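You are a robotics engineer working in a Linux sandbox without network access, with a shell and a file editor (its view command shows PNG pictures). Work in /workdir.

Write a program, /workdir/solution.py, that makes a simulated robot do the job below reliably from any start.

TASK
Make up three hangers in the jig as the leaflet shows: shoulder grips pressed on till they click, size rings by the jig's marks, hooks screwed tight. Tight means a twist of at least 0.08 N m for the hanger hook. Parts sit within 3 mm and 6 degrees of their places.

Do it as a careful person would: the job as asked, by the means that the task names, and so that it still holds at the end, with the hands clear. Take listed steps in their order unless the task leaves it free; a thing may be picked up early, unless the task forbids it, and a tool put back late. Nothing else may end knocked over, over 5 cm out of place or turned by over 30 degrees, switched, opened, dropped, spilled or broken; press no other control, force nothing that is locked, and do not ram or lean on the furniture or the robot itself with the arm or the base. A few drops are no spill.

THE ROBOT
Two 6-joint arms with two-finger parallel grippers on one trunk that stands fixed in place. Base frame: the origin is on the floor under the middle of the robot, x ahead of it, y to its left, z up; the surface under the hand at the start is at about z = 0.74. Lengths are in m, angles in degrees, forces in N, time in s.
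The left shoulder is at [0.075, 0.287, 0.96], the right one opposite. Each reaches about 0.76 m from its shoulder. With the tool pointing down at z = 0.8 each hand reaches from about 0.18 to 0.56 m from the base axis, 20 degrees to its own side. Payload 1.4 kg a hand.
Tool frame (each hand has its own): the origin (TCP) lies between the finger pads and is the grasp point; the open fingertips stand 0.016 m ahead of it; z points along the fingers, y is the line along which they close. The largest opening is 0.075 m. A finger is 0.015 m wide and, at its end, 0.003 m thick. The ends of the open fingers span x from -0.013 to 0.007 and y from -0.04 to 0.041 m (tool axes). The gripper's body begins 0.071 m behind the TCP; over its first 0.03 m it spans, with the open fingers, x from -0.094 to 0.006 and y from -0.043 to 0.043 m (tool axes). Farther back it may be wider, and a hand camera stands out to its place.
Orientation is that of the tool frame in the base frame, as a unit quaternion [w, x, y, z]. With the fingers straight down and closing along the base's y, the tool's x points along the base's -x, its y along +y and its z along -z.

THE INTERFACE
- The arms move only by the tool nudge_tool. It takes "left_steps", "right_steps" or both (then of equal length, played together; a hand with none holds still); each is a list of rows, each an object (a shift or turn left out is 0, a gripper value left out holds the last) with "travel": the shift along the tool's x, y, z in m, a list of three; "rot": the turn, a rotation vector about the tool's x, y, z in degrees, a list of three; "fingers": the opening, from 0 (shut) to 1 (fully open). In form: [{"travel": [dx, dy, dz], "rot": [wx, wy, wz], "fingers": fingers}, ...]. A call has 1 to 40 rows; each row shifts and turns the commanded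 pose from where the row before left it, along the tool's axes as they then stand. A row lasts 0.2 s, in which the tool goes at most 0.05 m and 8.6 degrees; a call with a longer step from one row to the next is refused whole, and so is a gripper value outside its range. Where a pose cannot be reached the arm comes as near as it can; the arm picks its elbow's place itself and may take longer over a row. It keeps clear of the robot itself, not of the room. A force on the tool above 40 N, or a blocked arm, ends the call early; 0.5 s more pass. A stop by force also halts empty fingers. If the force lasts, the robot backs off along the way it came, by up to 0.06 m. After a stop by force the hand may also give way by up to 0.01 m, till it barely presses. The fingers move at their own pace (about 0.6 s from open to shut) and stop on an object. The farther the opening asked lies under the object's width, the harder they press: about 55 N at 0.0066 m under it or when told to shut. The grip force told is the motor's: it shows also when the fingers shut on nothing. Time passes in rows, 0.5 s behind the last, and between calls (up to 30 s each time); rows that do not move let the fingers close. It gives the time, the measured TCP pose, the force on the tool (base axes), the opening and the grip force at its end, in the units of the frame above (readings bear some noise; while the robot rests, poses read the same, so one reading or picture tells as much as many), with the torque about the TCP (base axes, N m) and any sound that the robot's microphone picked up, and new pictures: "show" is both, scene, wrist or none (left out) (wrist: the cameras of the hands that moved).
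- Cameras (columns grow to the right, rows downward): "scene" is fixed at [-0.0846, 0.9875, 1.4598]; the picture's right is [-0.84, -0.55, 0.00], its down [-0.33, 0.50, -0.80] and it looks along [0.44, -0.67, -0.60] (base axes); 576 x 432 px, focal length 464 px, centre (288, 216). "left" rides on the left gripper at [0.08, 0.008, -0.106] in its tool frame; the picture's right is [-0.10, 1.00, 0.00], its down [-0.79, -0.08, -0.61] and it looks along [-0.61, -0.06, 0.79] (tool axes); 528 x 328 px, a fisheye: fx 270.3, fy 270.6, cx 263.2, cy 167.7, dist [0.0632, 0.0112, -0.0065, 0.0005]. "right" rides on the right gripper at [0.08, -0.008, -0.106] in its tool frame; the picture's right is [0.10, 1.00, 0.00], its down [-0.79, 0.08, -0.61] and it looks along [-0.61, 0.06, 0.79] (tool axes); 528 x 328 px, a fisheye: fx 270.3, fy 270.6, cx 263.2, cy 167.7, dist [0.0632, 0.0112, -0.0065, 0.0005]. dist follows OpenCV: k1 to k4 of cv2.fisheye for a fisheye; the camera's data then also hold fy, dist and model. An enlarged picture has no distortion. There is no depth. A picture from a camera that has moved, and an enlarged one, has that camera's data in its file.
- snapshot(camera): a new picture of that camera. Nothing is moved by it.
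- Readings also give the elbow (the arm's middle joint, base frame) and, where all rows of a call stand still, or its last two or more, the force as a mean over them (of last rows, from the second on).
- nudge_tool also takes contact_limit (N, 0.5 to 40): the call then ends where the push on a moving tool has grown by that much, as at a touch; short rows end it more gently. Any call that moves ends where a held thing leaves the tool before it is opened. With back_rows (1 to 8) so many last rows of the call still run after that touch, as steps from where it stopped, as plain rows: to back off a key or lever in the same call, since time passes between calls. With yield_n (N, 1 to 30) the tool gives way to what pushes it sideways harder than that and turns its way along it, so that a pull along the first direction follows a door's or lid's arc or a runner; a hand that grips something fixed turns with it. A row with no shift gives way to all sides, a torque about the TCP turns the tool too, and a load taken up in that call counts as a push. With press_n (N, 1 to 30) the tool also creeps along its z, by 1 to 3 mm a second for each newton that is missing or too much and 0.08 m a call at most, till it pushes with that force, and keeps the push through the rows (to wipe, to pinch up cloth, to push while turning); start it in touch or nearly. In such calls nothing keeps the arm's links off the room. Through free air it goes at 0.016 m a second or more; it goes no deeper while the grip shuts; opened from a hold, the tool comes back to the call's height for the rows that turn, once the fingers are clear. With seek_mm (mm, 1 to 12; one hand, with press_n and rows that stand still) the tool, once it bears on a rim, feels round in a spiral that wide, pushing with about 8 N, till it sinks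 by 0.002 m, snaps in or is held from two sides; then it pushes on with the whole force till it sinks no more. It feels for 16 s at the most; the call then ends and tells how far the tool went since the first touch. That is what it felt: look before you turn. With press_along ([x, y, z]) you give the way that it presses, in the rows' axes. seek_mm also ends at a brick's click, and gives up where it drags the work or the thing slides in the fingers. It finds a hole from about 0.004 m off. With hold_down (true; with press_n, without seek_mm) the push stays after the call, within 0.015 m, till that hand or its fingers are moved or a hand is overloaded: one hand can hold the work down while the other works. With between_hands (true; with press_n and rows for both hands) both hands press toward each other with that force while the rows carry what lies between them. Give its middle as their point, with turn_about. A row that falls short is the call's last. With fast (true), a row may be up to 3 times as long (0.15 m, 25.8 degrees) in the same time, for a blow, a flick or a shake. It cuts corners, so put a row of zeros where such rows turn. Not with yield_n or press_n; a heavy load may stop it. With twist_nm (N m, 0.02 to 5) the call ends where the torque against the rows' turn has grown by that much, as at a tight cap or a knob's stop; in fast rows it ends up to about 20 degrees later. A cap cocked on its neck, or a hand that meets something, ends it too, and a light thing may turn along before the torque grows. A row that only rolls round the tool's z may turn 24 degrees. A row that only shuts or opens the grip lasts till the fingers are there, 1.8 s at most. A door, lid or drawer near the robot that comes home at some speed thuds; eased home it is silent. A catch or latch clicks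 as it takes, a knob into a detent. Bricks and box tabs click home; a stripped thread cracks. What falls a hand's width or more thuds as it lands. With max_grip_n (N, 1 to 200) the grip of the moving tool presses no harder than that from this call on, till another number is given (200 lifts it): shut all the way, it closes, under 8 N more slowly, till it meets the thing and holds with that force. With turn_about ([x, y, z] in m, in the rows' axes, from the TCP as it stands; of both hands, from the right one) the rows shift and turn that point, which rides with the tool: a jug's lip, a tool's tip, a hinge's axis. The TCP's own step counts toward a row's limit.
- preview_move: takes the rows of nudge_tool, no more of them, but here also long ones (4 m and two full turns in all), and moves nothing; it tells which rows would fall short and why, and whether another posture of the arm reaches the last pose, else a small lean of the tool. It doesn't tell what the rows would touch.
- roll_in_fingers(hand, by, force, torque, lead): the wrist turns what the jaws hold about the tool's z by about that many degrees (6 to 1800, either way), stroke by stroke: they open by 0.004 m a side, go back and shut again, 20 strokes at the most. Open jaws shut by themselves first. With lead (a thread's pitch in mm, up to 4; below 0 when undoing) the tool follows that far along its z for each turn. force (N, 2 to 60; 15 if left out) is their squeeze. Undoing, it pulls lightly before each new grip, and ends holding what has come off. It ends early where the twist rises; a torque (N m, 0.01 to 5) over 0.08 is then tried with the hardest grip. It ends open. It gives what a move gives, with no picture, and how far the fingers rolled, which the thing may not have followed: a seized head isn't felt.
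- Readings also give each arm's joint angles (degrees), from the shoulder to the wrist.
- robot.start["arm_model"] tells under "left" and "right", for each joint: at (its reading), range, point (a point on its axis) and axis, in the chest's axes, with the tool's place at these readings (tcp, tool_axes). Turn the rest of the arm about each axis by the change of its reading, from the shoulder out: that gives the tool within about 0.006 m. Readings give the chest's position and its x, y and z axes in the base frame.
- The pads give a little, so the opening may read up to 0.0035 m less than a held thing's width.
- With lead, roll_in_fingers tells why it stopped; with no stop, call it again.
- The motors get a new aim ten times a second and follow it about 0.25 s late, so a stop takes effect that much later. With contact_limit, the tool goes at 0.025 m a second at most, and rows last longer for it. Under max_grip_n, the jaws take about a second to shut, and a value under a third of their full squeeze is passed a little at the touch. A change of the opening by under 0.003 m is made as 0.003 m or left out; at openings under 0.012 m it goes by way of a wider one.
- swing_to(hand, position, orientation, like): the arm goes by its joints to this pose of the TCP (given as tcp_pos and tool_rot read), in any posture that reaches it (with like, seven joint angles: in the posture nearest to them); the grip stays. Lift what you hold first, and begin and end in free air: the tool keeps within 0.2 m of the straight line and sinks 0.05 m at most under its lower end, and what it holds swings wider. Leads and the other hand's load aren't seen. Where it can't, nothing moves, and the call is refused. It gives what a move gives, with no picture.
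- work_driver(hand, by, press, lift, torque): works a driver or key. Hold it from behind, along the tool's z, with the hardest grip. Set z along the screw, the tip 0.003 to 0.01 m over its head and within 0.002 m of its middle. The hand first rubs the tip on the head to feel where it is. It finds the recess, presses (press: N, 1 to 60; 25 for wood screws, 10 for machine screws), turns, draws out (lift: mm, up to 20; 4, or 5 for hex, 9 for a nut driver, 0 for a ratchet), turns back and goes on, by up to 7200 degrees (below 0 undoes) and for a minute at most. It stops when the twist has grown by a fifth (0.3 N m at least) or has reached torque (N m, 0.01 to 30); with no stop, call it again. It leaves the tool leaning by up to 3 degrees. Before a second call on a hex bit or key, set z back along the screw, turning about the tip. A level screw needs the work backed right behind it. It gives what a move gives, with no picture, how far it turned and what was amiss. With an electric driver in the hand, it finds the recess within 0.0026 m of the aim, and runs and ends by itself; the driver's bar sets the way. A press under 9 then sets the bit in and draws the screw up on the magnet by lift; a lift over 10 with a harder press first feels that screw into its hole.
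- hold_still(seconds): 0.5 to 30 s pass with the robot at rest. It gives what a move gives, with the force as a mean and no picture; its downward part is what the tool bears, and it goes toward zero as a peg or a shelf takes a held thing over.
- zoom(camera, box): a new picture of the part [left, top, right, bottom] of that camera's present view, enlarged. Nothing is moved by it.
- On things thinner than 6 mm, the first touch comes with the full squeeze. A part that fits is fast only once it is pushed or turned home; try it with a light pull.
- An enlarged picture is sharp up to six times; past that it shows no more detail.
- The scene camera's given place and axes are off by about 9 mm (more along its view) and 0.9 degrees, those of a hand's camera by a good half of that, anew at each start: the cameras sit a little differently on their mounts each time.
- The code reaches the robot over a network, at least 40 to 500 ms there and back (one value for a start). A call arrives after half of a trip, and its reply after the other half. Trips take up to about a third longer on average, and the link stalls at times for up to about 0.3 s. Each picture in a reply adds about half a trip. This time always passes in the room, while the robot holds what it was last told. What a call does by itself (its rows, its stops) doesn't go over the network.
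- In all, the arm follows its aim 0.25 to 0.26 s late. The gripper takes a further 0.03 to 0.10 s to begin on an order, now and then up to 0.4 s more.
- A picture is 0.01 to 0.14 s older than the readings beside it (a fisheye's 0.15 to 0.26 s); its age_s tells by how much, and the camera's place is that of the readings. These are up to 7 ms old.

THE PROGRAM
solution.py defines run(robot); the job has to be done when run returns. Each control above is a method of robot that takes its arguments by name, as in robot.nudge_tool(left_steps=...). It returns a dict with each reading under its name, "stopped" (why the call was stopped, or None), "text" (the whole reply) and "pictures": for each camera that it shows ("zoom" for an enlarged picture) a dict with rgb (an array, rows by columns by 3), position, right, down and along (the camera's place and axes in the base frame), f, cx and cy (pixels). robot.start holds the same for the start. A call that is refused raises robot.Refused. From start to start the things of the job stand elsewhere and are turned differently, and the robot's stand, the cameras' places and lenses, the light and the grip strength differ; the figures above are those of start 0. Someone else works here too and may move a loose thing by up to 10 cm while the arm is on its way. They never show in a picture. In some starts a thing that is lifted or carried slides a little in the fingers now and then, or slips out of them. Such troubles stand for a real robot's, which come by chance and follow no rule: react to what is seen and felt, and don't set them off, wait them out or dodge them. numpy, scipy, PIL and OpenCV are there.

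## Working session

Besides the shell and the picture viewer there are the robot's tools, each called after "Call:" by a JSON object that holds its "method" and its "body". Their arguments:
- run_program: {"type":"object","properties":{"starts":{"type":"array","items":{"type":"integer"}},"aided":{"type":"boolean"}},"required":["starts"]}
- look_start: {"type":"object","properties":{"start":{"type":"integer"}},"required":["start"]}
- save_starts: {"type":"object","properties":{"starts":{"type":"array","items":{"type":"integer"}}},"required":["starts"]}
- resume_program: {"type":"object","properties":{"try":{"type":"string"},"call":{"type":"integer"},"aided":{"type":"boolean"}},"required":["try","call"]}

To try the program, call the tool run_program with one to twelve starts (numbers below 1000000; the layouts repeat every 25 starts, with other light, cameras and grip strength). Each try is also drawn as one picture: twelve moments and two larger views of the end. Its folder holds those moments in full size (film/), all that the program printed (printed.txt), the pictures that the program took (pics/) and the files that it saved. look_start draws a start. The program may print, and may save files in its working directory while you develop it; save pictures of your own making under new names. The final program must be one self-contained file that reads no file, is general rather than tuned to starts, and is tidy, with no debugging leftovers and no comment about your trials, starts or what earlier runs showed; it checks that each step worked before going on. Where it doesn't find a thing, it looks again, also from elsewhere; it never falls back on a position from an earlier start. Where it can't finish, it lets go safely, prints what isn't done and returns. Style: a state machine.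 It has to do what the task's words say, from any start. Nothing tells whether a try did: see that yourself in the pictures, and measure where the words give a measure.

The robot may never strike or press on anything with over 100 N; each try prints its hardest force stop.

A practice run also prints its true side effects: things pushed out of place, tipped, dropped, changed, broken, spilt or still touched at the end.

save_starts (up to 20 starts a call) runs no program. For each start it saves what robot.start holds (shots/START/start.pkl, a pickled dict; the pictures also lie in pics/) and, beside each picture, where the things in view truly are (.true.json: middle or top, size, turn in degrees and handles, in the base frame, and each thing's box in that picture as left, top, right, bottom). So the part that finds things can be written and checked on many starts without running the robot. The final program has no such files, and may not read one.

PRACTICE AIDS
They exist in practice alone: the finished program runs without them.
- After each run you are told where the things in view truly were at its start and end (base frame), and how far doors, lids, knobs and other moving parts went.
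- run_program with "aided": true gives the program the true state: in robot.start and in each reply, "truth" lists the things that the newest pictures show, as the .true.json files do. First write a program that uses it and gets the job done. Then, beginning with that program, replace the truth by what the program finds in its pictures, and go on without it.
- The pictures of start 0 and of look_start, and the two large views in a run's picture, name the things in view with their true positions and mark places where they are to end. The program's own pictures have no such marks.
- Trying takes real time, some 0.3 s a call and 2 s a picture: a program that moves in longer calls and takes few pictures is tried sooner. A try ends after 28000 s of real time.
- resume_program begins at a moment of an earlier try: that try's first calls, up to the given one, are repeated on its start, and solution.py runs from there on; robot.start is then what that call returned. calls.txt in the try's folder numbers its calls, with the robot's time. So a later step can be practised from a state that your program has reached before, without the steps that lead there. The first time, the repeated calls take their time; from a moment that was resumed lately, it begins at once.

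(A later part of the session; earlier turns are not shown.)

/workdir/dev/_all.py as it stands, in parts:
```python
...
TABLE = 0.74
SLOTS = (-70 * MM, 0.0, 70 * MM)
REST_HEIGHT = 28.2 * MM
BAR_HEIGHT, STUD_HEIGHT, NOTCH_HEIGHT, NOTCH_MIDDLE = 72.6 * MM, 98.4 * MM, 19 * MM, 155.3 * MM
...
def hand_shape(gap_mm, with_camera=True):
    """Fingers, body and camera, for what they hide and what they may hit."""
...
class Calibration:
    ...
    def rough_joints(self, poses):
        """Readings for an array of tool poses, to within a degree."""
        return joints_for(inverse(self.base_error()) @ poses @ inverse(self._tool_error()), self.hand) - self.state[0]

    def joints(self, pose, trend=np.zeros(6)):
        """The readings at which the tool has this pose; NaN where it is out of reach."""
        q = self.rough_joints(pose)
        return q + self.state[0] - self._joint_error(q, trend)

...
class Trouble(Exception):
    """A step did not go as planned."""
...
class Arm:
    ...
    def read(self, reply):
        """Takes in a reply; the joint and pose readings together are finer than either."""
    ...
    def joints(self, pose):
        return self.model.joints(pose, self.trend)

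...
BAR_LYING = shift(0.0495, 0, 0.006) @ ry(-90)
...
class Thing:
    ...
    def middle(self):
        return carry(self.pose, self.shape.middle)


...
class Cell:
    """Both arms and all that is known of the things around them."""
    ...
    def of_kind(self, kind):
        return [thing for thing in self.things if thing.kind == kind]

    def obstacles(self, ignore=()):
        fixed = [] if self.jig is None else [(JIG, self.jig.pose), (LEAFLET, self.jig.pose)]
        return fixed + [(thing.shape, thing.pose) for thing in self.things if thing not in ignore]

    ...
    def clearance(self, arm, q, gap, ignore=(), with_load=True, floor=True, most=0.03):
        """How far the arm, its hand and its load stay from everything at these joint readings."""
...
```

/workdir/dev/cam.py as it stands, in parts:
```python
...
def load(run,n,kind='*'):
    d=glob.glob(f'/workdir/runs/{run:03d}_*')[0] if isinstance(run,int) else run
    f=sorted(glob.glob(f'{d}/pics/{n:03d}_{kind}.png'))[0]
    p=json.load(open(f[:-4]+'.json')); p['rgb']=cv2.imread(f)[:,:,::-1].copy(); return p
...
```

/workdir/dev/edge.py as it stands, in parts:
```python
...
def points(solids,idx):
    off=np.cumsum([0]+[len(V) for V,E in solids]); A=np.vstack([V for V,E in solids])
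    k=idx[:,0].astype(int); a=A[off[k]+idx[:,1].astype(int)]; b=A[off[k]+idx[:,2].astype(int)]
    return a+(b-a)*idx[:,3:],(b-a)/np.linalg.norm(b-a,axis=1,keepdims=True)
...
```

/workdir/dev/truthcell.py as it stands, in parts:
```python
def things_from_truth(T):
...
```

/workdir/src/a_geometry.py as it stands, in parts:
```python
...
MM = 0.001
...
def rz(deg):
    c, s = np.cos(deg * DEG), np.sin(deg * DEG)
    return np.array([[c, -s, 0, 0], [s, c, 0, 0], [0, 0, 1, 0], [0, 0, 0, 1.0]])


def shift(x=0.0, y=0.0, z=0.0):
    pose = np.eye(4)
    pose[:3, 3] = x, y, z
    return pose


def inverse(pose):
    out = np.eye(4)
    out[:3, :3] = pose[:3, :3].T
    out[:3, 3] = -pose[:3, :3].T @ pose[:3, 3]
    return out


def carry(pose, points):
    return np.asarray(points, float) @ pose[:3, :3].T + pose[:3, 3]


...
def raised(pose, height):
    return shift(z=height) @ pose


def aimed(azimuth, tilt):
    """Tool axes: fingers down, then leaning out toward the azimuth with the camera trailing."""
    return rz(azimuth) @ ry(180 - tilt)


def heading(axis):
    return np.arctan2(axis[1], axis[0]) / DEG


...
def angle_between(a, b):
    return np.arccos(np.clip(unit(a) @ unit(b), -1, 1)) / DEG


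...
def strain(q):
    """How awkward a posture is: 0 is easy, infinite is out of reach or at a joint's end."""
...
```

```bash
cd /workdir && cat src/f_finding.py src/g_cell.py src/h_planning.py; cat dev/t27.py dev/truthcell.py dev/lib.py build.py dev/x1.py dev/mont.py
```

```text
# ---------------------------------------------------------------- finding things on the table

SHAPES = {'jig': JIG, 'bar': BAR, 'grip': GRIP, 'ring': RING, 'hook': HOOK, 'holder': HOLDER}
BAR_LYING = shift(0.0495, 0, 0.006) @ ry(-90)
# For each kind: its pose at rest on the table, the height of its top, the turns that differ, its colours.
RESTING = {'jig': (np.eye(4), 0.02, range(-12, 13, 4), ['pale']),
           'bar': (BAR_LYING, 0.009, range(0, 360, 4), ['brown']),
           'grip': (np.eye(4), 0.012, range(0, 180, 15), ['pale']),
           'ring': (np.eye(4), 0.009, [0], ['yellow', 'green', 'red']),
           'holder': (np.eye(4), 0.011, range(0, 180, 5), ['pale'])}
CELL = 3 * MM


class Thing:
    def __init__(self, kind, pose, colour=None):
        self.kind, self.shape, self.pose, self.colour = kind, SHAPES[kind], pose, colour

    @property
    def middle(self):
        return carry(self.pose, self.shape.middle)


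def hand_mask(view, screen):
    """The pixels that the hand covers."""
    shape, pose = screen
    mask = np.zeros(view.rgb.shape[:2], np.uint8)
    for solid in shape.solids:
        corners = carry(pose, solid.corners)
        pixels = view.project(np.vstack([corners] + [(corners + corner) / 2 for corner in corners]))
        cv2.fillConvexPoly(mask, cv2.convexHull(pixels.clip(-3000, 3000).astype(np.int32)), 1)
    return cv2.dilate(mask, np.ones((5, 5))) > 0


def colour_masks(view, reference):
    """Which pixels have which colour, judged against the log colour of the bare table."""
    red, green, blue = np.moveaxis(np.log(view.smooth + 6) - reference, 2, 0)
    return {'pale': (blue - red > 0.11) & (abs(red - green) < 0.35) & (green > -0.8),
            'brown': (red - green > 0.08) & (red - green < 0.65) & (green < -0.35),
            'yellow': (blue - green < -0.35) & (abs(red - green) < 0.3) & (green > -0.6),
            'green': red - green < -0.45,
            'red': red - green > 0.65}


def table_colour(view, covered):
    pixels = np.log(view.smooth[~covered][::7] + 6)
    pixels = pixels[pixels[:, 1] > np.percentile(pixels[:, 1], 80) - 0.4]
    warmth = pixels[:, 0] - pixels[:, 2]
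    return np.median(pixels[abs(warmth - np.percentile(warmth, 75)) < 0.05], axis=0)


@functools.lru_cache(maxsize=None)
def footprint(kind, turn):
    """A thing seen from above, as a filter that scores 1 for a perfect match."""
    shape, pose = SHAPES[kind], rz(turn) @ RESTING[kind][0]
    half = int(shape.radius / CELL) + 8
    inside = np.zeros((2 * half + 1, 2 * half + 1), np.uint8)
    for solid in shape.solids:
        cells = carry(pose, solid.corners)[:, 1::-1] / CELL + half
        cv2.fillConvexPoly(inside, cv2.convexHull((cells * 16).astype(np.int32)), 1, shift=4)
    border = cv2.dilate(inside, np.ones((11, 11))) - cv2.dilate(inside, np.ones((3, 3)))
    return (inside / inside.sum() - border / border.sum()).astype(np.float32)


def resting_doubt(pose, spread, turn):
    """Covariance, in a thing's axes, of a shift (m) over the table and a turn (degrees) on it."""
    to_thing = np.kron(np.eye(2), pose[:3, :3].T)
    return to_thing @ np.diag(np.array([spread, spread, 0.2 * MM, 0.1 * DEG, 0.1 * DEG, turn * DEG]) ** 2) @ to_thing.T


def resting_guesses(view, screen, kind, low, high, most):
    """Poses and colours of what looks like this kind of thing between two corners on the table."""
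    rest, height, turns, colours = RESTING[kind]
    pad = SHAPES[kind].radius + 0.02
    grid = np.stack(np.meshgrid(*(np.arange(a - pad, b + pad, CELL) for a, b in zip(low, high)), [TABLE + height],
                                indexing='ij'), -1)[:, :, 0]
    pixels, covered = view.project(grid), hand_mask(view, screen)
    seen = view.inside(pixels) & (view.sample(pixels, covered.astype(np.float32)) < 0.5)
    masks, guesses = colour_masks(view, table_colour(view, covered)), []
    allowed = ((grid[..., :2] >= low) & (grid[..., :2] <= high)).all(-1)
    for colour in colours:
        level = np.where(seen, view.sample(pixels, masks[colour].astype(np.float32)) - 0.5, 0).astype(np.float32)
        scores = np.array([cv2.filter2D(level, -1, footprint(kind, turn), borderType=cv2.BORDER_CONSTANT)
                           for turn in turns])
        best = np.where(allowed, scores.max(0), 0)
        for _ in range(most):
            cell = np.unravel_index(best.argmax(), best.shape)
            if best[cell] < 0.35:
                break
            guesses.append((shift(*grid[cell][:2], TABLE) @ rz(turns[scores[:, *cell].argmax()]) @ rest, colour))
            best[np.linalg.norm(grid - grid[cell], axis=2) < min(SHAPES[kind].radius, 0.04) + 0.004] = 0
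    return guesses


# ---------------------------------------------------------------- the work place, and ways through it

def box_shape(*sizes):
    corners = block(*sizes)
    return Shape([corners], prism_edges(corners), 10 * MM)


LEAFLET = box_shape(215, 360, -220, 230, 0, 275)
TRUNK = Shape([block(-200, 150, -480, 480, 780, 915), block(-20, 130, -380, 380, 915, 1010)])
PARKED = np.array([-35, -25, 95, 60, 90, 0.0])


class Cell:
    """Both arms and all that is known of the things around them."""

    def __init__(self, robot):
        self.robot, self.arms = robot, {hand: Arm(robot, hand) for hand in SIDE}
        self.jig, self.things = None, []

    def of_kind(self, kind):
        return [thing for thing in self.things if thing.kind == kind]

    def obstacles(self, ignore=()):
        fixed = [] if self.jig is None else [(JIG, self.jig.pose), (LEAFLET, self.jig.pose)]
        return fixed + [(thing.shape, thing.pose) for thing in self.things if thing not in ignore]

    def screens(self, arm, ignore=()):
        """What may hide a thing from this arm's camera."""
        load = [] if arm.load is None or arm.load in ignore else [(arm.load.shape, arm.tool @ arm.hold)]
        others = [(thing.shape, thing.pose) for thing in [self.jig] + self.things
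                  if thing is not None and thing not in ignore and thing is not arm.load]
        return [arm.screen()] + load + others

    def clearance(self, arm, q, gap, ignore=(), with_load=True, floor=True, most=0.03):
        """How far the arm, its hand and its load stay from everything at these joint readings."""
        links, trunk = arm.model.links(q), (TRUNK, arm.model.base_error())
        moving = [(hand_shape(round(gap / MM)), links[-1])]
        if arm.load is not None and with_load:
            moving.append((arm.load.shape, links[-1] @ arm.hold))
        obstacles = self.obstacles((*ignore, arm.load)) + [trunk]
        least = min(separation(*part, *obstacle, most) for part in moving for obstacle in obstacles)
        if floor:
            least = min([least] + [carry(pose, shape.points)[:, 2].min() - TABLE for shape, pose in moving])
        joints = [link[:3, 3] for link in links[2:5]]
        limbs = np.vstack([np.linspace(a, b, 6) for a, b in zip(joints, joints[1:])])
        for shape, pose in obstacles + moving[1:]:
            least = min(least, shape.distance(carry(inverse(pose), limbs), most + 0.04) - 0.04)
        upper_arm = np.linspace(links[1][:3, 3], links[2][:3, 3], 8)
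        for shape, pose in moving:
            least = min(least, shape.distance(carry(inverse(pose), upper_arm), most + 0.035) - 0.035)
        return least

    def _way_is_free(self, arm, path, margin):
        for a, b in zip([arm.q] + path, path):
            ends = [self.clearance(arm, q, arm.gap) for q in (a, b)]
            count = int(abs(b - a).max() / 2.5) + 2
            need = np.minimum(margin, np.minimum(*(end - MM + 3 * MM * k for end, k in
                                                   zip(ends, (np.arange(count), np.arange(count)[::-1])))))
            if any(self.clearance(arm, q, arm.gap) < n for q, n in list(zip(np.linspace(a, b, count), need))[1:-1]):
                return False
        return True

    def _lifted(self, arm, q, height):
        """A posture above this one, drawn in toward the shoulder if the arm is too short for it."""
        tool = arm.model.tool(q)
        for inward in (0, 0.03, 0.06, 0.1):
            back = unit(np.r_[(arm_base(arm.hand) - tool[:3, 3])[:2], 0]) * inward
            above = arm.model.rough_joints(shift(*back) @ raised(tool, height))
            if np.isfinite(strain(above)):
                return above
        return q - [0, height / 0.009, 0, 0, 0, 0]

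    def travel(self, arm, goal):
        """Takes the arm to these joint readings by a free way."""
        for height in (0, 0.04, 0.08, 0.13, 0.2):
            up, down = (self._lifted(arm, q, height) for q in (arm.q, goal))
            for path in ([goal],) if height == 0 else ([up, goal], [down, goal], [up, down, goal]):
                if self._way_is_free(arm, path, 0.025):
                    reply = arm.move(path, 1.0 if arm.load is None else 0.6)
                    if reply['stopped']:
                        raise Trouble(f'the {arm.hand} arm was stopped on its way: {reply["stopped"]}')
                    return
        raise Trouble(f'no free way for the {arm.hand} arm')

    def vantage(self, arm, point, distance, steep=25, turn=0):
        """Joint readings that show a point well, seen about `steep` degrees off the vertical."""
        radial = heading(point - arm_base(arm.hand))
        poses, costs = [], []
        for azimuth, slant, far in itertools.product(range(-60, 61, 15), range(-10, 71, 10), (0.85, 1, 1.2, 1.5)):
            eye = aimed(radial + azimuth, slant)
            camera = aimed(radial + azimuth, slant - 23) @ arm.camera
            camera[:3, 3] = point - eye[:3, 2] * distance * far
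            poses.append(camera @ inverse(arm.camera))
            costs.append(((azimuth - turn) / 45) ** 2 + ((slant - steep) / 25) ** 2 + 8 * np.log(far) ** 2)
        joints = arm.model.rough_joints(np.array(poses))
        costs = np.array(costs) + strain(joints)
        for k in np.argsort(costs)[:40]:
            if np.isfinite(costs[k]) and self.clearance(arm, joints[k], arm.gap) > 0.025:
                return joints[k]
        return None

    def view_from_afar(self, arm, point, distance, steep=25, turn=0):
        """Moves the camera to a vantage of the point; tells whether there is one."""
        q = self.vantage(arm, point, distance, steep, turn)
        if q is not None:
            self.travel(arm, q)
            arm.relax()
        return q is not None

    def register(self, arm, view=None, reach=10):
        """Corrects the arm's calibration by a look at the jig; tells whether the jig was seen."""
        view = view or arm.look(self.jig.middle, 0.2)
        doubt = arm.model.doubt(arm.q, arm.trend, self.jig.pose)
        fit = search_fit(JIG, view, self.jig.pose, doubt, self.screens(arm, [self.jig]), reach)
        if fit.support < 0.55 or fit.count < 150:
            return False
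        arm.model.learn(arm.q, arm.trend, self.jig.pose, fit)
        view.pose = arm.tool @ arm.camera
        return True


# ---------------------------------------------------------------- choosing arm and grasp

FINGER_TIP = np.array([(6.7, 0, 16), (-2.4, 0, 16), (-11.8, 0, 7.5), (-19.1, 0, -2.2), (7.3, 0, -12)]) * MM
OPENING = {'bar': 24 * MM, 'grip': 46 * MM, 'ring': 36 * MM, 'hook': 28 * MM, 'holder': 62 * MM}
HOVER = 30 * MM


def pinch(azimuth, tilt, tip_height, x=0.0):
    """A tool pose whose fingertips end at this height, with their pads about a vertical line at x."""
    pose = aimed(0, tilt)
    pad = carry(pose, [1.5 * MM, 0, 11 * MM])
    return rz(azimuth) @ shift(x - pad[0], 0, tip_height - carry(pose, FINGER_TIP)[:, 2].min()) @ pose


def stud_pinch(azimuth, tilt):
    """A grasp of a lying bar's stud, with the fingers just clear of the wood. In the bar's frame."""
    pose = rz(azimuth) @ pinch(0, tilt, 1.2 * MM)
    tip = carry(pose, FINGER_TIP)
    low = np.vstack([np.linspace(a, b, 20) for a, b in itertools.combinations(tip, 2)])
    nearest = low[low[:, 2] < 13 * MM, 0].max()
    return inverse(BAR_LYING) @ shift(BAR_LYING[0, 3] - BAR_HEIGHT - 3.5 * MM - nearest) @ pose


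# Grasps in the thing's frame, each with how unwelcome it is.
SETTING_GRASPS = {
    'bar': [(stud_pinch(180, -tilt), abs(tilt - 28) / 20) for tilt in (32, 28, 24, 20)],
    'grip': [(pinch(azimuth, tilt, 9.5 * MM), (tilt / 45) ** 2) for azimuth in (0, 180) for tilt in range(0, 61, 10)],
    'ring': [(pinch(azimuth, tilt, 3 * MM), ((tilt - 20) / 35) ** 2) for azimuth in range(0, 360, 15)
             for tilt in range(0, 61, 10)],
}
CARRYING_GRASPS = {
    'bar': [(stud_pinch(azimuth, tilt), (tilt / 45) ** 2) for azimuth in (0, 180) for tilt in range(-30, 51, 10)],
    'grip': [(pinch(azimuth, tilt, 5 * MM), (tilt / 45) ** 2) for azimuth in (0, 180) for tilt in range(-20, 51, 10)],
    'ring': [(pinch(azimuth, tilt, 3 * MM), (tilt / 45) ** 2) for azimuth in range(0, 360, 30)
             for tilt in range(-20, 51, 10)],
}
Transfer = collections.namedtuple('Transfer', 'cost arm grasp goal')


def reach_costs(arm, poses, grasps):
    """Strain of each grasp (columns) of a thing at each pose (rows), there and a little above."""
    tools = np.array(poses)[:, None] @ np.array([grasp for grasp, _ in grasps])
    return np.maximum(*(strain(arm.model.rough_joints(raised(tools, height))) for height in (0, HOVER)))


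def hand_is_free(cell, arm, thing, tool, margin=4 * MM):
    return all(cell.clearance(arm, arm.joints(raised(tool, height)), OPENING[thing.kind], [thing], False, False) > margin
               for height in (0, HOVER))


def plan_transfer(cell, thing, start, goals, grasps):
    """The easiest way for one arm to take a thing from a pose to one of the goals, or None."""
    options = []
    for arm in cell.arms.values():
        costs = reach_costs(arm, [start], grasps) + reach_costs(arm, goals, grasps) + [cost for _, cost in grasps]
        for index in np.argsort(costs, axis=None)[:30]:
            k, g = np.unravel_index(index, costs.shape)
            if np.isfinite(costs[k, g]):
                options.append(Transfer(costs[k, g], arm, grasps[g][0], goals[k]))
    for option in sorted(options, key=lambda option: option.cost):
        if all(hand_is_free(cell, option.arm, thing, pose @ option.grasp) for pose in (start, option.goal)):
            return option
    return None


def free_spot(cell, thing, pose, margin=15 * MM):
    """Whether the thing could lie there, well on the table and clear of all else."""
    on_jig = carry(inverse(cell.jig.pose) @ pose, thing.shape.corners)
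    return (on_jig[:, 0].min() > -0.235 and on_jig[:, 0].max() < 0.26 and abs(on_jig[:, 1]).max() < 0.6 and
            all(separation(thing.shape, pose, *other, 2 * margin) > margin for other in cell.obstacles([thing])))


def plan_relay(cell, thing, goals):
    """A transfer to a spot on the table from which the thing can be set at a goal, or None."""
    rest, _, turns, _ = RESTING[thing.kind]
    spots = [cell.jig.pose @ shift(x, y) @ rz(turn) @ rest for x in np.arange(-0.2, 0.16, 0.03)
             for y in np.arange(-0.54, 0.55, 0.03) if abs(y) > 0.22 or x < -0.13
             for turn in (range(0, 360, 15) if len(turns) > 1 else range(0, 360, 90))]
    carrying, setting = CARRYING_GRASPS[thing.kind], SETTING_GRASPS[thing.kind]
    legs = [np.min([(reach_costs(arm, spots, grasps) + reach_costs(arm, ends, grasps).min(0)
                     + [cost for _, cost in grasps]).min(1) for arm in cell.arms.values()], axis=0)
            for grasps, ends in ((carrying, [thing.pose]), (setting, goals))]
    costs = 0.5 * legs[0] + legs[1] + np.linalg.norm(np.array(spots)[:, :3, 3] - thing.pose[:3, 3], axis=1)
    free = (k for k in np.argsort(costs) if np.isfinite(costs[k]) and free_spot(cell, thing, spots[k]))
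    for k in itertools.islice(free, 60):
        if plan_transfer(cell, thing, spots[k], goals, setting):
            transfer = plan_transfer(cell, thing, thing.pose, [spots[k]], carrying)
            if transfer:
                return transfer
    return None
from pfit import *
exec(open('truthcell.py').read())
JIGS=[(.4457,.2187),(.596,.068),(.50,.32),(.45,.21),(.46,.20),(.55,.21),(.51,.21),(.455,.37),(.45,.30),(.59,.165),(.515,.215),(.52,.23)]
def cell_for(i):
    class R: start=pickle.load(open(f'../shots/{i}/start.pkl','rb'))
    T={(t['name'],tuple(t['centre'])):t for f in glob.glob(f'../shots/{i}/pics/*.true.json') for t in json.load(open(f))['things']}
    c=Cell(R); c.things=things_from_truth(T.values()); c.jig=Thing('jig',shift(*JIGS[i],TABLE))
    for a in c.arms.values(): a.model.state[4]=[12,-3,-6,0,-.7,0]
    return c
def desc(p,start): 
    T=start@p.grasp; G=p.goal@p.grasp
    return f"{p.arm.hand[0]} c{p.cost:.1f} t{angle_between(T[:3,2],[0,0,-1]):.0f}>{angle_between(G[:3,2],[0,0,-1]):.0f}"
if __name__=='__main__':
  for i in range(12):
    c=cell_for(i); out=f'{i}:'; t0=time.time(); todo=c.of_kind('bar')
    for slot in SLOTS[::-1][:len(todo)]:
        goals=[c.jig.pose@shift(slot,0,REST_HEIGHT)@rz(a) for a in(0,180)]
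        plans=[(plan_transfer(c,b,b.pose,goals,SETTING_GRASPS['bar']),b) for b in todo]; plans=[p for p in plans if p[0]]
        if not plans:
            for b in todo:
                r=plan_relay(c,b,goals)
                if r: break
            if not r: out+=' FAIL'; break
            out+=f' relay({desc(r,b.pose)} {b.middle[:2]}>{carry(r.goal,BAR.middle)[:2]} {heading(r.goal[:3,2]):.0f})'; b.pose=r.goal; plans=[(plan_transfer(c,b,b.pose,goals,SETTING_GRASPS['bar']),b)]
        p,b=min(plans,key=lambda x:x[0].cost); out+=f' [{b.middle[1]:.2f} {desc(p,b.pose)}]'; b.pose=p.goal; todo.remove(b)
    print(out,round(time.time()-t0,1))
def things_from_truth(T):
    out=[]
    for t in T:
        n=t['name']; x,y,z=t['centre']; yaw=t['yaw']
        if n=='hanger bar' and t['tilt']==90: out.append(Thing('bar',shift(x,y,TABLE)@rz(yaw+90)@BAR_LYING))
        if n=='shoulder grip': out.append(Thing('grip',shift(x,y,TABLE)@rz(yaw-90)))
        if 'ring' in n: out.append(Thing('ring',shift(x,y,TABLE),n.split()[0]))
        if n=='hook holder': out.append(Thing('holder',shift(x,y,TABLE)@rz(yaw+90)))
        if n=='hanger hook': out.append(Thing('hook',shift(x,y,TABLE+HOLDER_HEIGHT)@rz(yaw+180)))
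    return out
import glob,json,pickle,sys,time
_src=''.join(open(f).read() for f in sorted(glob.glob('/workdir/src/[a-y]_*.py')))
exec(compile(_src,'/workdir/dev/_all.py','exec')); open('/workdir/dev/_all.py','w').write(_src)
from mont import mont
np.set_printoptions(precision=2,suppress=True,linewidth=200)
def rundir(run,start='*'): return sorted(glob.glob(f'/workdir/runs/{run:03d}_start{start}'))[0]
def loadpic(run,n,kind='*',start='*'):
    f=sorted(glob.glob(f'{rundir(run,start)}/pics/{n:03d}_{kind}.png'))[0]
    p=json.load(open(f[:-4]+'.json')); p['rgb']=cv2.imread(f)[:,:,::-1].copy(); return p
def overlay(view,items,s=1,screens=(),im=None,col=(0,255,0)):
    if im is None: im=cv2.resize(view.rgb[:,:,::-1],None,fx=s,fy=s,interpolation=cv2.INTER_CUBIC)
    for shape,pose in items:
        P=carry(pose,shape.outline(carry(inverse(pose),view.pose[:3,3]))[0]); P=P[unhidden(view,P,screens)]
        uv=np.round((view.project(P)+.5)*s-.5).astype(int); im[uv[:,1],uv[:,0]]=col
    return im
def wire(view,corners,im,s=1,col=(0,200,255)):
    H=ConvexHull(corners)
    for i,(tri,nb) in enumerate(zip(H.simplices,H.neighbors)):
        for k in range(3):
            if H.equations[i,:3]@H.equations[nb[k],:3]<0.999:
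                a,b=corners[np.delete(tri,k)]; uv=(view.project(a+(b-a)*np.linspace(0,1,12)[:,None])+.5)*s-.5
                cv2.polylines(im,[np.round(uv.clip(-5000,5000)).astype(np.int32)],False,col,1)
    return im
import glob,sys
src=''.join(open(f).read() for f in sorted(glob.glob('/workdir/src/[a-y]_*.py')))
if len(sys.argv)>1: src+='\n\nimport pickle,time\nnp.set_printoptions(precision=2,suppress=True,linewidth=200)\n'+''.join(open(a).read() for a in sys.argv[1:])
else: src+=open('/workdir/src/z_run.py').read()
compile(src,'solution.py','exec'); open('/workdir/solution.py','w').write(src)
def run(robot):
    a=Arm(robot,'left'); a.sync(); rng=np.random.default_rng(0); log=[]
    for p,tilt in(((.5,.2,.92),35),((.62,.15,.93),55)):
        q=joints_for(shift(*p)@aimed(0,tilt),'left'); a.move([q]); a.drive([a.q])
        for i in range(90):
            mask=np.array([1,1,1,1,1,1]) if i%2 else np.array([0,0,0,1,1,1])
            sg=np.where(abs(q-a.q)>.8,np.sign(q-a.q),rng.choice([-1,1],6)); d=sg*rng.uniform(.05,.7,6)*mask; q0=a.q.copy(); hold=[0,2,4][i%3]
            push=q0+d+FRICTION_LAG*np.sign(d)
            a.drive([push]*(1+hold)+[q0+d]); q1=a.q.copy(); a.rest(1.0)
            log.append((hold,d,q1-q0,a.q-q0))
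    pickle.dump(log,open('log.pkl','wb')); print(a.reply['clock'],a.reply['text'])
import cv2,sys,glob,numpy as np
def mont(ims,cols,out='/workdir/m.png',scale=1):
    h=max(i.shape[0] for i in ims); w=max(i.shape[1] for i in ims)
    rows=(len(ims)+cols-1)//cols
    M=np.zeros((rows*h,cols*w,3),np.uint8)
    for k,i in enumerate(ims): M[k//cols*h:k//cols*h+i.shape[0],k%cols*w:k%cols*w+i.shape[1]]=i
    if scale!=1: M=cv2.resize(M,None,fx=scale,fy=scale,interpolation=cv2.INTER_AREA if scale<1 else cv2.INTER_CUBIC)
    cv2.imwrite(out,M)
if __name__=='__main__':
    run=glob.glob(f'/workdir/runs/{int(sys.argv[1]):03d}_*')[0]; cols=int(sys.argv[2]); ims=[]
    for a in sys.argv[3:]:
        for f in sorted(glob.glob(f'{run}/pics/{int(a):03d}_*.png')):
            im=cv2.imread(f); cv2.putText(im,a,(4,16),0,0.55,(0,255,255),2); ims.append(im)
    mont(ims,cols)
```

View /workdir/start0/pics/000_scene.png

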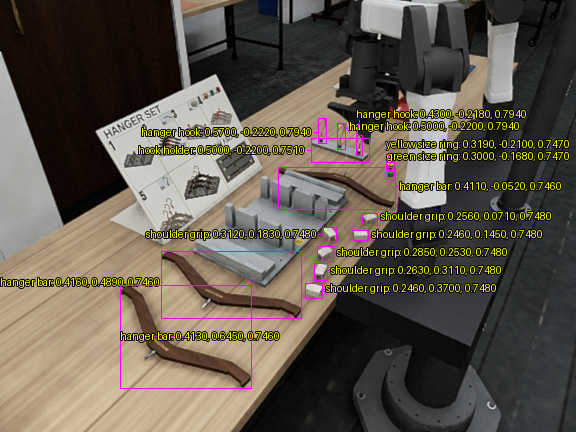

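```bash
cd /workdir/dev && cat pfit.py | head -20 && timeout 550 python3 t27.py; cat ../tab.py; python3 - <<'E'
import json,glob
for f in glob.glob('/workdir/shots/0/pics/*scene.true.json'):
    d=json.load(open(f)); print(d.keys()); 
    for t in d['things'][:20]: print(t)
E
```

```text
from t5 import *
U=np.array([MM,MM,MM,DEG,DEG,DEG])
def pfit(make,p0,sig,obs,iters=6,reach=(8,6,4,3,2,2),verbose=True):
    """make(p,o)->Shape (same point count);obs: dicts views,pose,doubt,screens"""
    p=np.array(p0,float); sig=np.array(sig,float); n=len(p)
    for o in obs: o.setdefault('guess',o['pose'].copy())
    for it,rc in enumerate(reach):
      trs=[]
      for o in obs:
        S=make(p,o)
        for v in o['views']:
            t=Trace(v,S,o['pose'],o.get('screens',()),rc,1500)
            if len(t.points)<3: continue
            from scipy.spatial import cKDTree
            t.eye=carry(inverse(o['pose']),v.pose[:3,3]); t.idx=cKDTree(S.edge_points(t.eye)).query(t.points)[1]; trs.append((o,t))
      for w in np.geomspace(rc/2,max(rc/5,.7),3):
        H=np.zeros((n+6*len(obs),)*2); g=np.zeros(len(H)); H[:n,:n]=np.diag(sig**-2.); g[:n]=-(p-p0)/sig**2
        for k,o in enumerate(obs):
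            sl=slice(n+6*k,n+6*k+6); H[sl,sl]+=np.diag(np.array(o['doubt'])**-2.); g[sl]-=step_between(o['guess'],o['pose'])/np.array(o['doubt'])**2
            S=make(p,o); SS=[make(p+1e-3*e,o) for e in np.eye(n)]; o['sup']=[]
0: [0.49 l c0.6 t28>62] relay(l c0.2 t10>10 [0.41 0.64]>[0.34 0.58] 135) [0.58 l c0.3 t28>62] relay(r c0.1 t0>0 [ 0.41 -0.05]>[ 0.49 -0.32] -90) [-0.32 r c0.5 t28>62] 2.5
1: relay(l c0.9 t20>20 [0.58 0.48]>[0.52 0.46] 120) [0.46 l c0.0 t28>62] FAIL 3.0
2: relay(r c0.1 t10>10 [0.47 0.04]>[ 0.45 -0.1 ] -165) [-0.10 l c0.4 t28>62] relay(l c1.1 t10>10 [0.46 0.59]>[ 0.42 -0.1 ] -150) [-0.10 l c0.7 t24>66] relay(l c1.8 t50>50 [0.48 0.74]>[0.39 0.65] 135) [0.65 l c0.9 t28>62] 5.6
3: [0.49 l c0.7 t24>66] [-0.06 r c1.1 t24>66] relay(l c0.2 t20>20 [0.44 0.64]>[0.34 0.57] 135) [0.57 l c0.6 t28>62] 1.0
4: [0.50 l c0.9 t20>70] relay(l c0.3 t10>10 [0.43 0.63]>[0.41 0.56] -60) [0.56 l c0.4 t24>66] relay(r c0.2 t10>10 [ 0.43 -0.1 ]>[ 0.53 -0.34] -90) [-0.34 r c0.6 t28>62] 3.4
5: FAIL 3.7
6: relay(l c0.1 t10>10 [0.47 0.5 ]>[0.46 0.51] 105) [0.51 l c0.6 t24>66] relay(l c0.8 t30>30 [0.5  0.64]>[0.4  0.57] 135) [0.57 l c0.0 t28>62] FAIL 3.9
7: relay(r c0.1 t10>10 [0.42 0.09]>[0.41 0.1 ] -105) [0.10 l c0.2 t28>62] relay(l c0.2 t20>20 [0.42 0.65]>[0.41 0.1 ] -105) [0.10 l c0.4 t28>62] FAIL 4.9
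8: relay(l c0.4 t0>0 [0.41 0.6 ]>[0.31 0.72] 165) [0.72 l c0.1 t28>62] relay(r c0.2 t20>20 [0.43 0.  ]>[ 0.49 -0.12] -165) [-0.12 l c1.4 t24>66] FAIL 4.1
9: relay(l c0.6 t10>10 [0.56 0.44]>[0.51 0.43] 120) [0.43 l c0.0 t28>62] FAIL 2.3
10: relay(l c0.1 t10>10 [0.51 0.5 ]>[0.47 0.51] 105) [0.51 l c0.8 t20>70] relay(l c0.7 t30>30 [0.49 0.65]>[0.41 0.6 ] 135) [0.60 l c0.1 t28>62] [-0.07 r c1.2 t20>70] 2.2
11: relay(l c0.2 t10>10 [0.52 0.5 ]>[0.47 0.5 ] 105) [0.50 l c0.6 t24>66] relay(l c1.3 t40>40 [0.51 0.65]>[0.41 0.59] 135) [0.59 l c0.1 t28>62] relay(l c0.4 t20>20 [ 0.46 -0.05]>[0.41 0.56] 135) [0.56 l c0.2 t28>62] 3.2
import json,glob,pickle
for i in range(12):
    th={}
    for f in glob.glob(f'shots/{i}/pics/*.true.json'):
        for t in json.load(open(f))['things']:
            th[(t['name'],tuple(t['centre']))]=t
    d=pickle.load(open(f'shots/{i}/start.pkl','rb'))
    print(i,'L',d['left_tcp_pos'],'R',d['right_tcp_pos'],'chest',d['chest position'],d['chest axes'][0],'cam',d['pictures']['scene']['position'],d['pictures']['scene']['f'],d['pictures']['left']['f'])
    s=''
    for k in sorted(th):
        t=th[k]
        if t['name'] in('hanger bar','hook holder') or i<0: s+=f" {t['name'][-6:]}{t['centre'][:2]}{t['yaw']:.0f}/{t['tilt']}"
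    print('   ',s)
    print('    ',set(k[0] for k in th)-{'hanger bar','hook holder','shoulder grip','hanger hook','red size ring','green size ring','yellow size ring'}, set((t['name'][-4:],tuple(t['size'])) for t in th.values()) if i<2 else '')
    print('    grips',[(*t['centre'][:2],t['yaw']) for t in th.values() if 'grip' in t['name']])
    print('    rings',[(*t['centre'][:3],) for t in th.values() if 'ring' in t['name']],'hooks',[(*t['centre'][:2],t['yaw']) for t in th.values() if 'hanger hook' in t['name']])
dict_keys(['time_s', 'things'])
{'name': 'hanger bar', 'centre': [0.416, 0.489, 0.746], 'size': [0.36, 0.012, 0.099], 'yaw': -177.0, 'tilt': 90, 'foot_top_z': [0.74, 0.752], 'box': [161, 251, 301, 318]}
{'name': 'red size ring', 'centre': [0.272, -0.26, 0.747], 'size': [0.02, 0.019, 0.014], 'yaw': -74.0, 'tilt': 0, 'foot_top_z': [0.74, 0.754]}
{'name': 'hanger bar', 'centre': [0.413, 0.645, 0.746], 'size': [0.36, 0.012, 0.099], 'yaw': 174.0, 'tilt': 90, 'foot_top_z': [0.74, 0.752], 'box': [120, 285, 251, 388]}
{'name': 'green size ring', 'centre': [0.3, -0.168, 0.747], 'size': [0.02, 0.019, 0.014], 'yaw': 92.0, 'tilt': 0, 'foot_top_z': [0.74, 0.754], 'box': [387, 170, 394, 177]}
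{'name': 'hanger bar', 'centre': [0.411, -0.052, 0.746], 'size': [0.36, 0.012, 0.099], 'yaw': 3.0, 'tilt': 90, 'foot_top_z': [0.74, 0.752], 'box': [278, 167, 395, 209]}
{'name': 'yellow size ring', 'centre': [0.319, -0.21, 0.747], 'size': [0.02, 0.019, 0.014], 'yaw': -114.0, 'tilt': 0, 'foot_top_z': [0.74, 0.754], 'box': [386, 162, 394, 170]}
{'name': 'hanger hook', 'centre': [0.57, -0.222, 0.794], 'size': [0.049, 0.012, 0.084], 'yaw': -92.0, 'tilt': 0, 'foot_top_z': [0.752, 0.836], 'box': [318, 118, 326, 143]}
{'name': 'shoulder grip', 'centre': [0.246, 0.37, 0.748], 'size': [0.032, 0.021, 0.016], 'yaw': -170.0, 'tilt': 0, 'foot_top_z': [0.74, 0.756], 'box': [305, 283, 322, 298]}
{'name': 'shoulder grip', 'centre': [0.263, 0.311, 0.748], 'size': [0.032, 0.021, 0.016], 'yaw': 101.0, 'tilt': 0, 'foot_top_z': [0.74, 0.756], 'box': [314, 263, 327, 280]}
{'name': 'hanger hook', 'centre': [0.5, -0.22, 0.794], 'size': [0.049, 0.012, 0.084], 'yaw': -92.0, 'tilt': 0, 'foot_top_z': [0.752, 0.836], 'box': [337, 123, 345, 149]}
{'name': 'shoulder grip', 'centre': [0.285, 0.253, 0.748], 'size': [0.032, 0.021, 0.016], 'yaw': -109.0, 'tilt': 0, 'foot_top_z': [0.74, 0.756], 'box': [317, 246, 333, 261]}
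{'name': 'shoulder grip', 'centre': [0.246, 0.145, 0.748], 'size': [0.032, 0.021, 0.016], 'yaw': -146.0, 'tilt': 0, 'foot_top_z': [0.74, 0.756], 'box': [353, 230, 368, 240]}
{'name': 'hanger hook', 'centre': [0.43, -0.218, 0.794], 'size': [0.049, 0.012, 0.084], 'yaw': -92.0, 'tilt': 0, 'foot_top_z': [0.752, 0.836], 'box': [356, 135, 362, 155]}
{'name': 'shoulder grip', 'centre': [0.312, 0.183, 0.748], 'size': [0.032, 0.021, 0.016], 'yaw': 148.0, 'tilt': 0, 'foot_top_z': [0.74, 0.756], 'box': [323, 227, 336, 241]}
{'name': 'shoulder grip', 'centre': [0.256, 0.071, 0.748], 'size': [0.032, 0.021, 0.016], 'yaw': -119.0, 'tilt': 0, 'foot_top_z': [0.74, 0.756], 'box': [362, 213, 377, 225]}
{'name': 'hook holder', 'centre': [0.5, -0.22, 0.751], 'size': [0.044, 0.19, 0.022], 'yaw': -92.0, 'tilt': 0, 'foot_top_z': [0.74, 0.762], 'box': [311, 138, 369, 162]}
```

```bash
cd /workdir
cat > src/h_planning.py <<'E'


# ---------------------------------------------------------------- choosing arm and grasp

FINGER_TIP = np.array([(6.7, 0, 16), (-2.4, 0, 16), (-11.8, 0, 7.5), (-19.1, 0, -2.2), (7.3, 0, -12)]) * MM
OPENING = {'bar': 24 * MM, 'grip': 46 * MM, 'ring': 36 * MM, 'hook': 28 * MM}
HOVER = 34 * MM


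def pinch(azimuth, tilt, tip_height):
    """A tool pose whose fingertips end at this height, with their pads about the z axis."""
    pose = aimed(0, tilt)
    pad = carry(pose, [1.5 * MM, 0, 11 * MM])
    return rz(azimuth) @ shift(-pad[0], 0, tip_height - carry(pose, FINGER_TIP)[:, 2].min()) @ pose


def stud_pinch(azimuth, tilt):
    """A grasp of a lying bar's stud, with the fingers just clear of the wood. In the bar's frame."""
    pose = pinch(azimuth, tilt, 1.2 * MM)
    tip = carry(pose, FINGER_TIP)
    low = np.vstack([np.linspace(a, b, 20) for a, b in itertools.combinations(tip, 2)])
    nearest = low[low[:, 2] < 13 * MM, 0].max()
    return inverse(BAR_LYING) @ shift(BAR_LYING[0, 3] - BAR_HEIGHT - 3.5 * MM - nearest) @ pose


# Grasps in the thing's frame, each with how unwelcome it is for carrying and for setting the thing in its place.
GRASPS = {
    'bar': [(stud_pinch(azimuth, tilt), (tilt / 60) ** 2, 0.0)
            for azimuth in (0, 180) for tilt in (-32, -26, -20, -10, 0, 10, 20, 30, 38)] +
           [(pinch(azimuth, tilt, BAR_HEIGHT + 4 * MM), (tilt / 70) ** 2, 0.0)
            for azimuth in range(0, 360, 30) for tilt in (0, 15, 30, 45)],
    'grip': [(pinch(azimuth, tilt, 9.5 * MM), (tilt / 60) ** 2, (tilt / 60) ** 2)
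             for azimuth in (0, 180) for tilt in range(-20, 50, 6)],
    'ring': [(pinch(azimuth, tilt, 3 * MM), (tilt / 60) ** 2, (tilt / 60) ** 2)
             for azimuth in range(0, 360, 20) for tilt in range(-18, 46, 9)],
}
# How a thing may wait on the table between two grasps, with how unwelcome that is.
STANCES = {'bar': [(BAR_LYING, 0.0), (np.eye(4), 0.3)], 'grip': [(np.eye(4), 0.0)], 'ring': [(np.eye(4), 0.0)]}
REGRASP_COST = 1.0
Transfer = collections.namedtuple('Transfer', 'arm grasp goal final')


def free_spots(cell, thing, margin=16 * MM):
    """Poses in which the thing could wait on the table, clear of all else, and their costs."""
    low, size, step = np.array([-0.245, -0.62]), np.array([0.5, 1.26]), 4 * MM
    free = np.pad(np.ones((size / step).astype(int) - 2, np.uint8), 1)
    for shape, pose in cell.obstacles([thing]):
        for solid in shape.solids:
            cells = (carry(inverse(cell.jig.pose) @ pose, solid.corners)[:, :2] - low) / step
            cv2.fillConvexPoly(free, cv2.convexHull(cells[:, ::-1].round().astype(np.int32)), 0)
    room = cv2.distanceTransform(free, cv2.DIST_L2, 3) * step
    places = np.mgrid[-0.21:0.2:0.03, -0.57:0.58:0.03].reshape(2, -1).T
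    spots, costs = [], []
    for (stance, cost), turn in itertools.product(STANCES[thing.kind], range(0, 360, 15)):
        pose = rz(turn) @ stance
        cells = ((places[:, None] + carry(pose, thing.shape.points[::7])[:, :2] - low) / step).round().astype(int)
        cells = cells.clip(0, np.array(free.shape) - 1)
        for place, least in zip(places, room[cells[..., 0], cells[..., 1]].min(1)):
            if least > margin:
                spots.append(cell.jig.pose @ shift(*place) @ pose)
                costs.append(cost + 0.3 * margin / least)
    return spots, costs


def grasp_costs(arm, kind, poses):
    """Strain of each grasp (columns) of a thing at each pose (rows); infinite where the table is in the way."""
    tools = np.array(poses)[:, None] @ np.array([grasp[0] for grasp in GRASPS[kind]])
    corners = hand_shape(round(OPENING[kind] / MM)).corners
    corners = corners[ConvexHull(corners).vertices]
    heights = tools[..., 2, :3] @ corners.T + tools[..., 2, 3:] - np.where(corners[:, 2] < -0.03, 6 * MM, -3 * MM)
    costs = np.maximum(*(strain(arm.model.rough_joints(raised(tools, height))) for height in (0, HOVER)))
    return np.where(heights.min(-1) > TABLE, costs, np.inf)


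def hand_is_free(cell, arm, thing, tool, margin=3 * MM):
    return all(cell.clearance(arm, arm.model.rough_joints(raised(tool, height)), OPENING[thing.kind], [thing],
                              False, False) > margin for height in (0, HOVER))


def cheapest_route(costs, carrying, setting, waiting, goal_count):
    """The best chain of up to three (pose, grasp, pose) links from the first pose to one of the next `goal_count`."""
    at_pose, steps, best = np.r_[0.0, np.full(len(costs) - 1, np.inf)], [], (np.inf, [])
    for _ in range(3):
        taking = at_pose[:, None] + costs
        leaving = taking.min(0) + carrying + costs
        ending = leaving[1:1 + goal_count] + setting
        steps.append((taking.argmin(0), leaving.argmin(1)))
        if ending.min() < best[0]:
            goal, grasp = np.unravel_index(ending.argmin(), ending.shape)
            links = [(steps[-1][0][grasp], grasp, goal + 1)]
            for origins, grasps in steps[-2::-1]:
                grasp = grasps[links[0][0]]
                links.insert(0, (origins[grasp], grasp, links[0][0]))
            best = (ending.min(), links)
        at_pose = leaving.min(1) + waiting
    return best


def plan_route(cell, thing, goals, regrasp):
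    """The cost and the transfers of the easiest way to bring a thing to one of the goals; none if there is no way."""
    spots, waiting = free_spots(cell, thing) if regrasp else ([], [])
    poses = [thing.pose] + goals + spots
    waiting = np.r_[[np.inf] * (1 + len(goals)), np.array(waiting) + REGRASP_COST]
    choices = [(arm, *grasp) for arm in cell.arms.values() for grasp in GRASPS[thing.kind]]
    carrying, setting = np.array([choice[2:] for choice in choices]).T
    costs = np.hstack([grasp_costs(arm, thing.kind, poses) for arm in cell.arms.values()]).astype(np.float32)
    checked = set()
    for _ in range(400):
        cost, links = cheapest_route(costs, carrying, setting, waiting, len(goals))
        for pose, grasp in {(pose, grasp) for start, grasp, end in links for pose in (start, end)} - checked:
            checked.add((pose, grasp))
            if not hand_is_free(cell, choices[grasp][0], thing, poses[pose] @ choices[grasp][1]):
                costs[pose, grasp] = np.inf
        if all(np.isfinite(costs[[start, end], grasp]).all() for start, grasp, end in links):
            return cost, [Transfer(*choices[grasp][:2], poses[end], end <= len(goals)) for _, grasp, end in links]
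    return np.inf, []


def next_transfer(cell, things, goals):
    """Which of these things to move next toward the goals, and how."""
    for regrasp in (False, True):
        routes = [(*plan_route(cell, thing, goals, regrasp), thing) for thing in things]
        cost, transfers, thing = min(routes, key=lambda route: route[0])
        if cost < 1.6 or (regrasp and transfers):
            return thing, transfers[0]
    raise Trouble('no arm can bring the part to its place')
E
cat > dev/t27.py <<'E'
from lib import *
exec(open('truthcell.py').read())
JIGS=[(.4457,.2187),(.596,.068),(.50,.32),(.45,.21),(.46,.20),(.55,.21),(.51,.21),(.455,.37),(.45,.30),(.59,.165),(.515,.215),(.52,.23)]
def cell_for(i):
    class R: start=pickle.load(open(f'../shots/{i}/start.pkl','rb'))
    T={(t['name'],tuple(t['centre'])):t for f in glob.glob(f'../shots/{i}/pics/*.true.json') for t in json.load(open(f))['things']}
    c=Cell(R); c.things=things_from_truth(T.values()); c.jig=Thing('jig',shift(*JIGS[i],TABLE))
    for a in c.arms.values(): a.model.state[4]=[12,-3,-6,0,-.7,0]
    return c
def desc(p,start): 
    T=start@p.grasp; G=p.goal@p.grasp
    return f"{p.arm.hand[0]}{angle_between(T[:3,2],[0,0,-1]):.0f}>{angle_between(G[:3,2],[0,0,-1]):.0f}({strain(p.arm.joints(T)):.1f},{strain(p.arm.joints(G)):.1f})"
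def work(c,todo,goals):
    out='['
    for k in range(5):
        try: b,p=next_transfer(c,todo,goals)
        except Trouble: return out+'FAIL] ',None
        out+=desc(p,b.pose)+' '; b.pose=p.goal
        if p.final: todo.remove(b); return out+'] ',b
    return out+'LOOP] ',None
if __name__=='__main__':
  for i in map(int,sys.argv[1:]):
    c=cell_for(i); out=f'{i}:'; t0=time.time(); todo=c.of_kind('bar')
    for slot in SLOTS[::-1][:len(todo)]:
        out+=work(c,todo,[c.jig.pose@shift(slot,0,REST_HEIGHT)@rz(a) for a in(0,180)])[0]
    print(out,round(time.time()-t0,1),flush=True)
E
cd dev; (OMP_NUM_THREADS=1 timeout 550 python3 t27.py 0 1 2 3 4 5 > o1.txt 2>&1 &) ; OMP_NUM_THREADS=1 timeout 550 python3 t27.py 6 7 8 9 10 11; sleep 5; cat o1.txt
```

```text
6:[l10>80(0.3,0.4) ] [l30>30(0.0,0.1) l20>70(0.0,0.1) ] [FAIL]  2.1
7:[r10>10(0.0,0.0) l20>70(0.0,0.1) ] [l20>20(0.0,0.0) l26>64(0.0,0.2) ] [FAIL]  2.2
8:[r10>10(0.0,0.0) l20>70(0.0,0.2) ] [l10>10(0.0,0.3) l32>58(0.0,0.2) ] [FAIL]  2.1
9:[l20>20(0.0,0.1) l10>80(0.4,0.1) ] [FAIL] [FAIL]  3.3
10:[l10>10(0.0,0.0) l10>80(0.1,0.4) ] [r10>80(0.6,0.3) ] [l30>30(0.0,0.3) l26>64(0.1,0.3) ]  2.1
11:[l20>20(0.0,0.0) l10>80(0.1,0.4) ] [l38>38(0.0,0.2) l20>70(0.2,0.1) ] [l20>20(0.0,0.0) l26>64(0.1,0.3) ]  3.0
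0:[l20>70(0.2,0.1) ] [r10>80(0.6,0.5) ] [l20>20(0.0,0.1) l32>58(0.0,0.5) ]  1.1
1:[l20>20(0.5,0.2) l10>80(0.1,0.0) ] [FAIL] [FAIL]  3.8
2:[r10>10(0.0,0.0) l20>70(0.1,0.0) ] [l10>10(0.0,0.3) l26>64(0.0,0.1) ] [FAIL]  2.2
3:[l20>70(0.2,0.1) ] [r20>70(0.6,0.3) ] [l20>20(0.0,0.1) l32>58(0.0,0.5) ]  1.4
4:[l20>70(0.4,0.1) ] [r0>0(0.0,0.0) r20>70(0.0,0.3) ] [l20>20(0.0,0.1) l32>58(0.0,0.4) ]  2.8
5:[r20>70(0.0,0.5) l70>70(0.0,0.0) ] [l10>10(0.1,0.2) l30>60(0.1,0.4) l30>30(0.0,0.0) ] [FAIL]  3.9
```

```bash
cd /workdir/dev && cat > t28.py <<'E'
from t27 import *
for i in (1,5,6,7,8,2,9):
    c=cell_for(i); print(i,c.jig.pose[:2,3],[ (t.kind,t.middle[:2]) for t in c.things if t.kind in('holder',)])
    for b in c.of_kind('bar'):
        s=f'  {b.middle[:2]} {heading(b.pose[:3,2]):.0f}'
        for a in c.arms.values():
            g=grasp_costs(a,'bar',[b.pose])[0]
            s+=f' {a.hand}:'+','.join(f"{k}{'' if hand_is_free(c,a,b,b.pose@GRASPS['bar'][k][0]) else 'x'}" for k in np.flatnonzero(np.isfinite(g)))
        print(s)
E
python3 t28.py
```

```text
1 [0.6  0.07] [('holder', array([ 0.58, -0.31]))]
  [0.6  0.35] 92 left: right:
  [0.58 0.48] 89 left:0,1,2,3,16,17 right:
  [ 0.57 -0.2 ] -91 left: right:3,4,5,6x,7x,8x,9x,10x,11x,12x,13x,14x,15,16
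5 [0.55 0.21] [('holder', array([ 0.62, -0.19]))]
  [0.53 0.5 ] 90 left:0,1,2,3,14,15,16,17x right:
  [0.56 0.65] 102 left: right:
  [ 0.52 -0.09] -88 left: right:3,4,5,6,7x,8x,9x,10x,11x,12x,13x,14x
6 [0.51 0.21] []
  [0.47 0.5 ] 90 left:0,1,2,12,13,14,15,16,17x right:
  [0.5  0.64] 95 left:16,17 right:
  [ 0.57 -0.09] -86 left: right:6x,7x,8x,9x,10x,11x,12x,13x
7 [0.46 0.37] []
  [0.42 0.65] 90 left:15,16,17x right:
  [0.44 0.78] 91 left: right:
  [0.42 0.09] -89 left:11x,12x,13x,14x,15,16,17x right:5,6,7x,8x
8 [0.45 0.3 ] []
  [0.41 0.6 ] 89 left:13,14,15,16,17x right:
  [0.53 0.74] 92 left: right:
  [0.43 0.  ] -88 left:13,14,15,16,17x right:2,3,4,5,6,7,8,9x
2 [0.5  0.32] [('holder', array([ 0.63, -0.08]))]
  [0.46 0.59] 92 left:14,15,16,17x right:
  [0.48 0.74] 88 left: right:
  [0.47 0.04] -101 left:0x,1x,2,3,4,13,14,15,16,17x right:5,6,7,8
9 [0.59 0.17] [('holder', array([ 0.57, -0.24]))]
  [0.56 0.44] 88 left:0x,1,2,3,4,5,14,15,16,17x right:
  [0.59 0.58] 88 left: right:
  [ 0.57 -0.11] -90 left: right:5x,6x,7x,8x,9x,10x,11x,12x,13x
```

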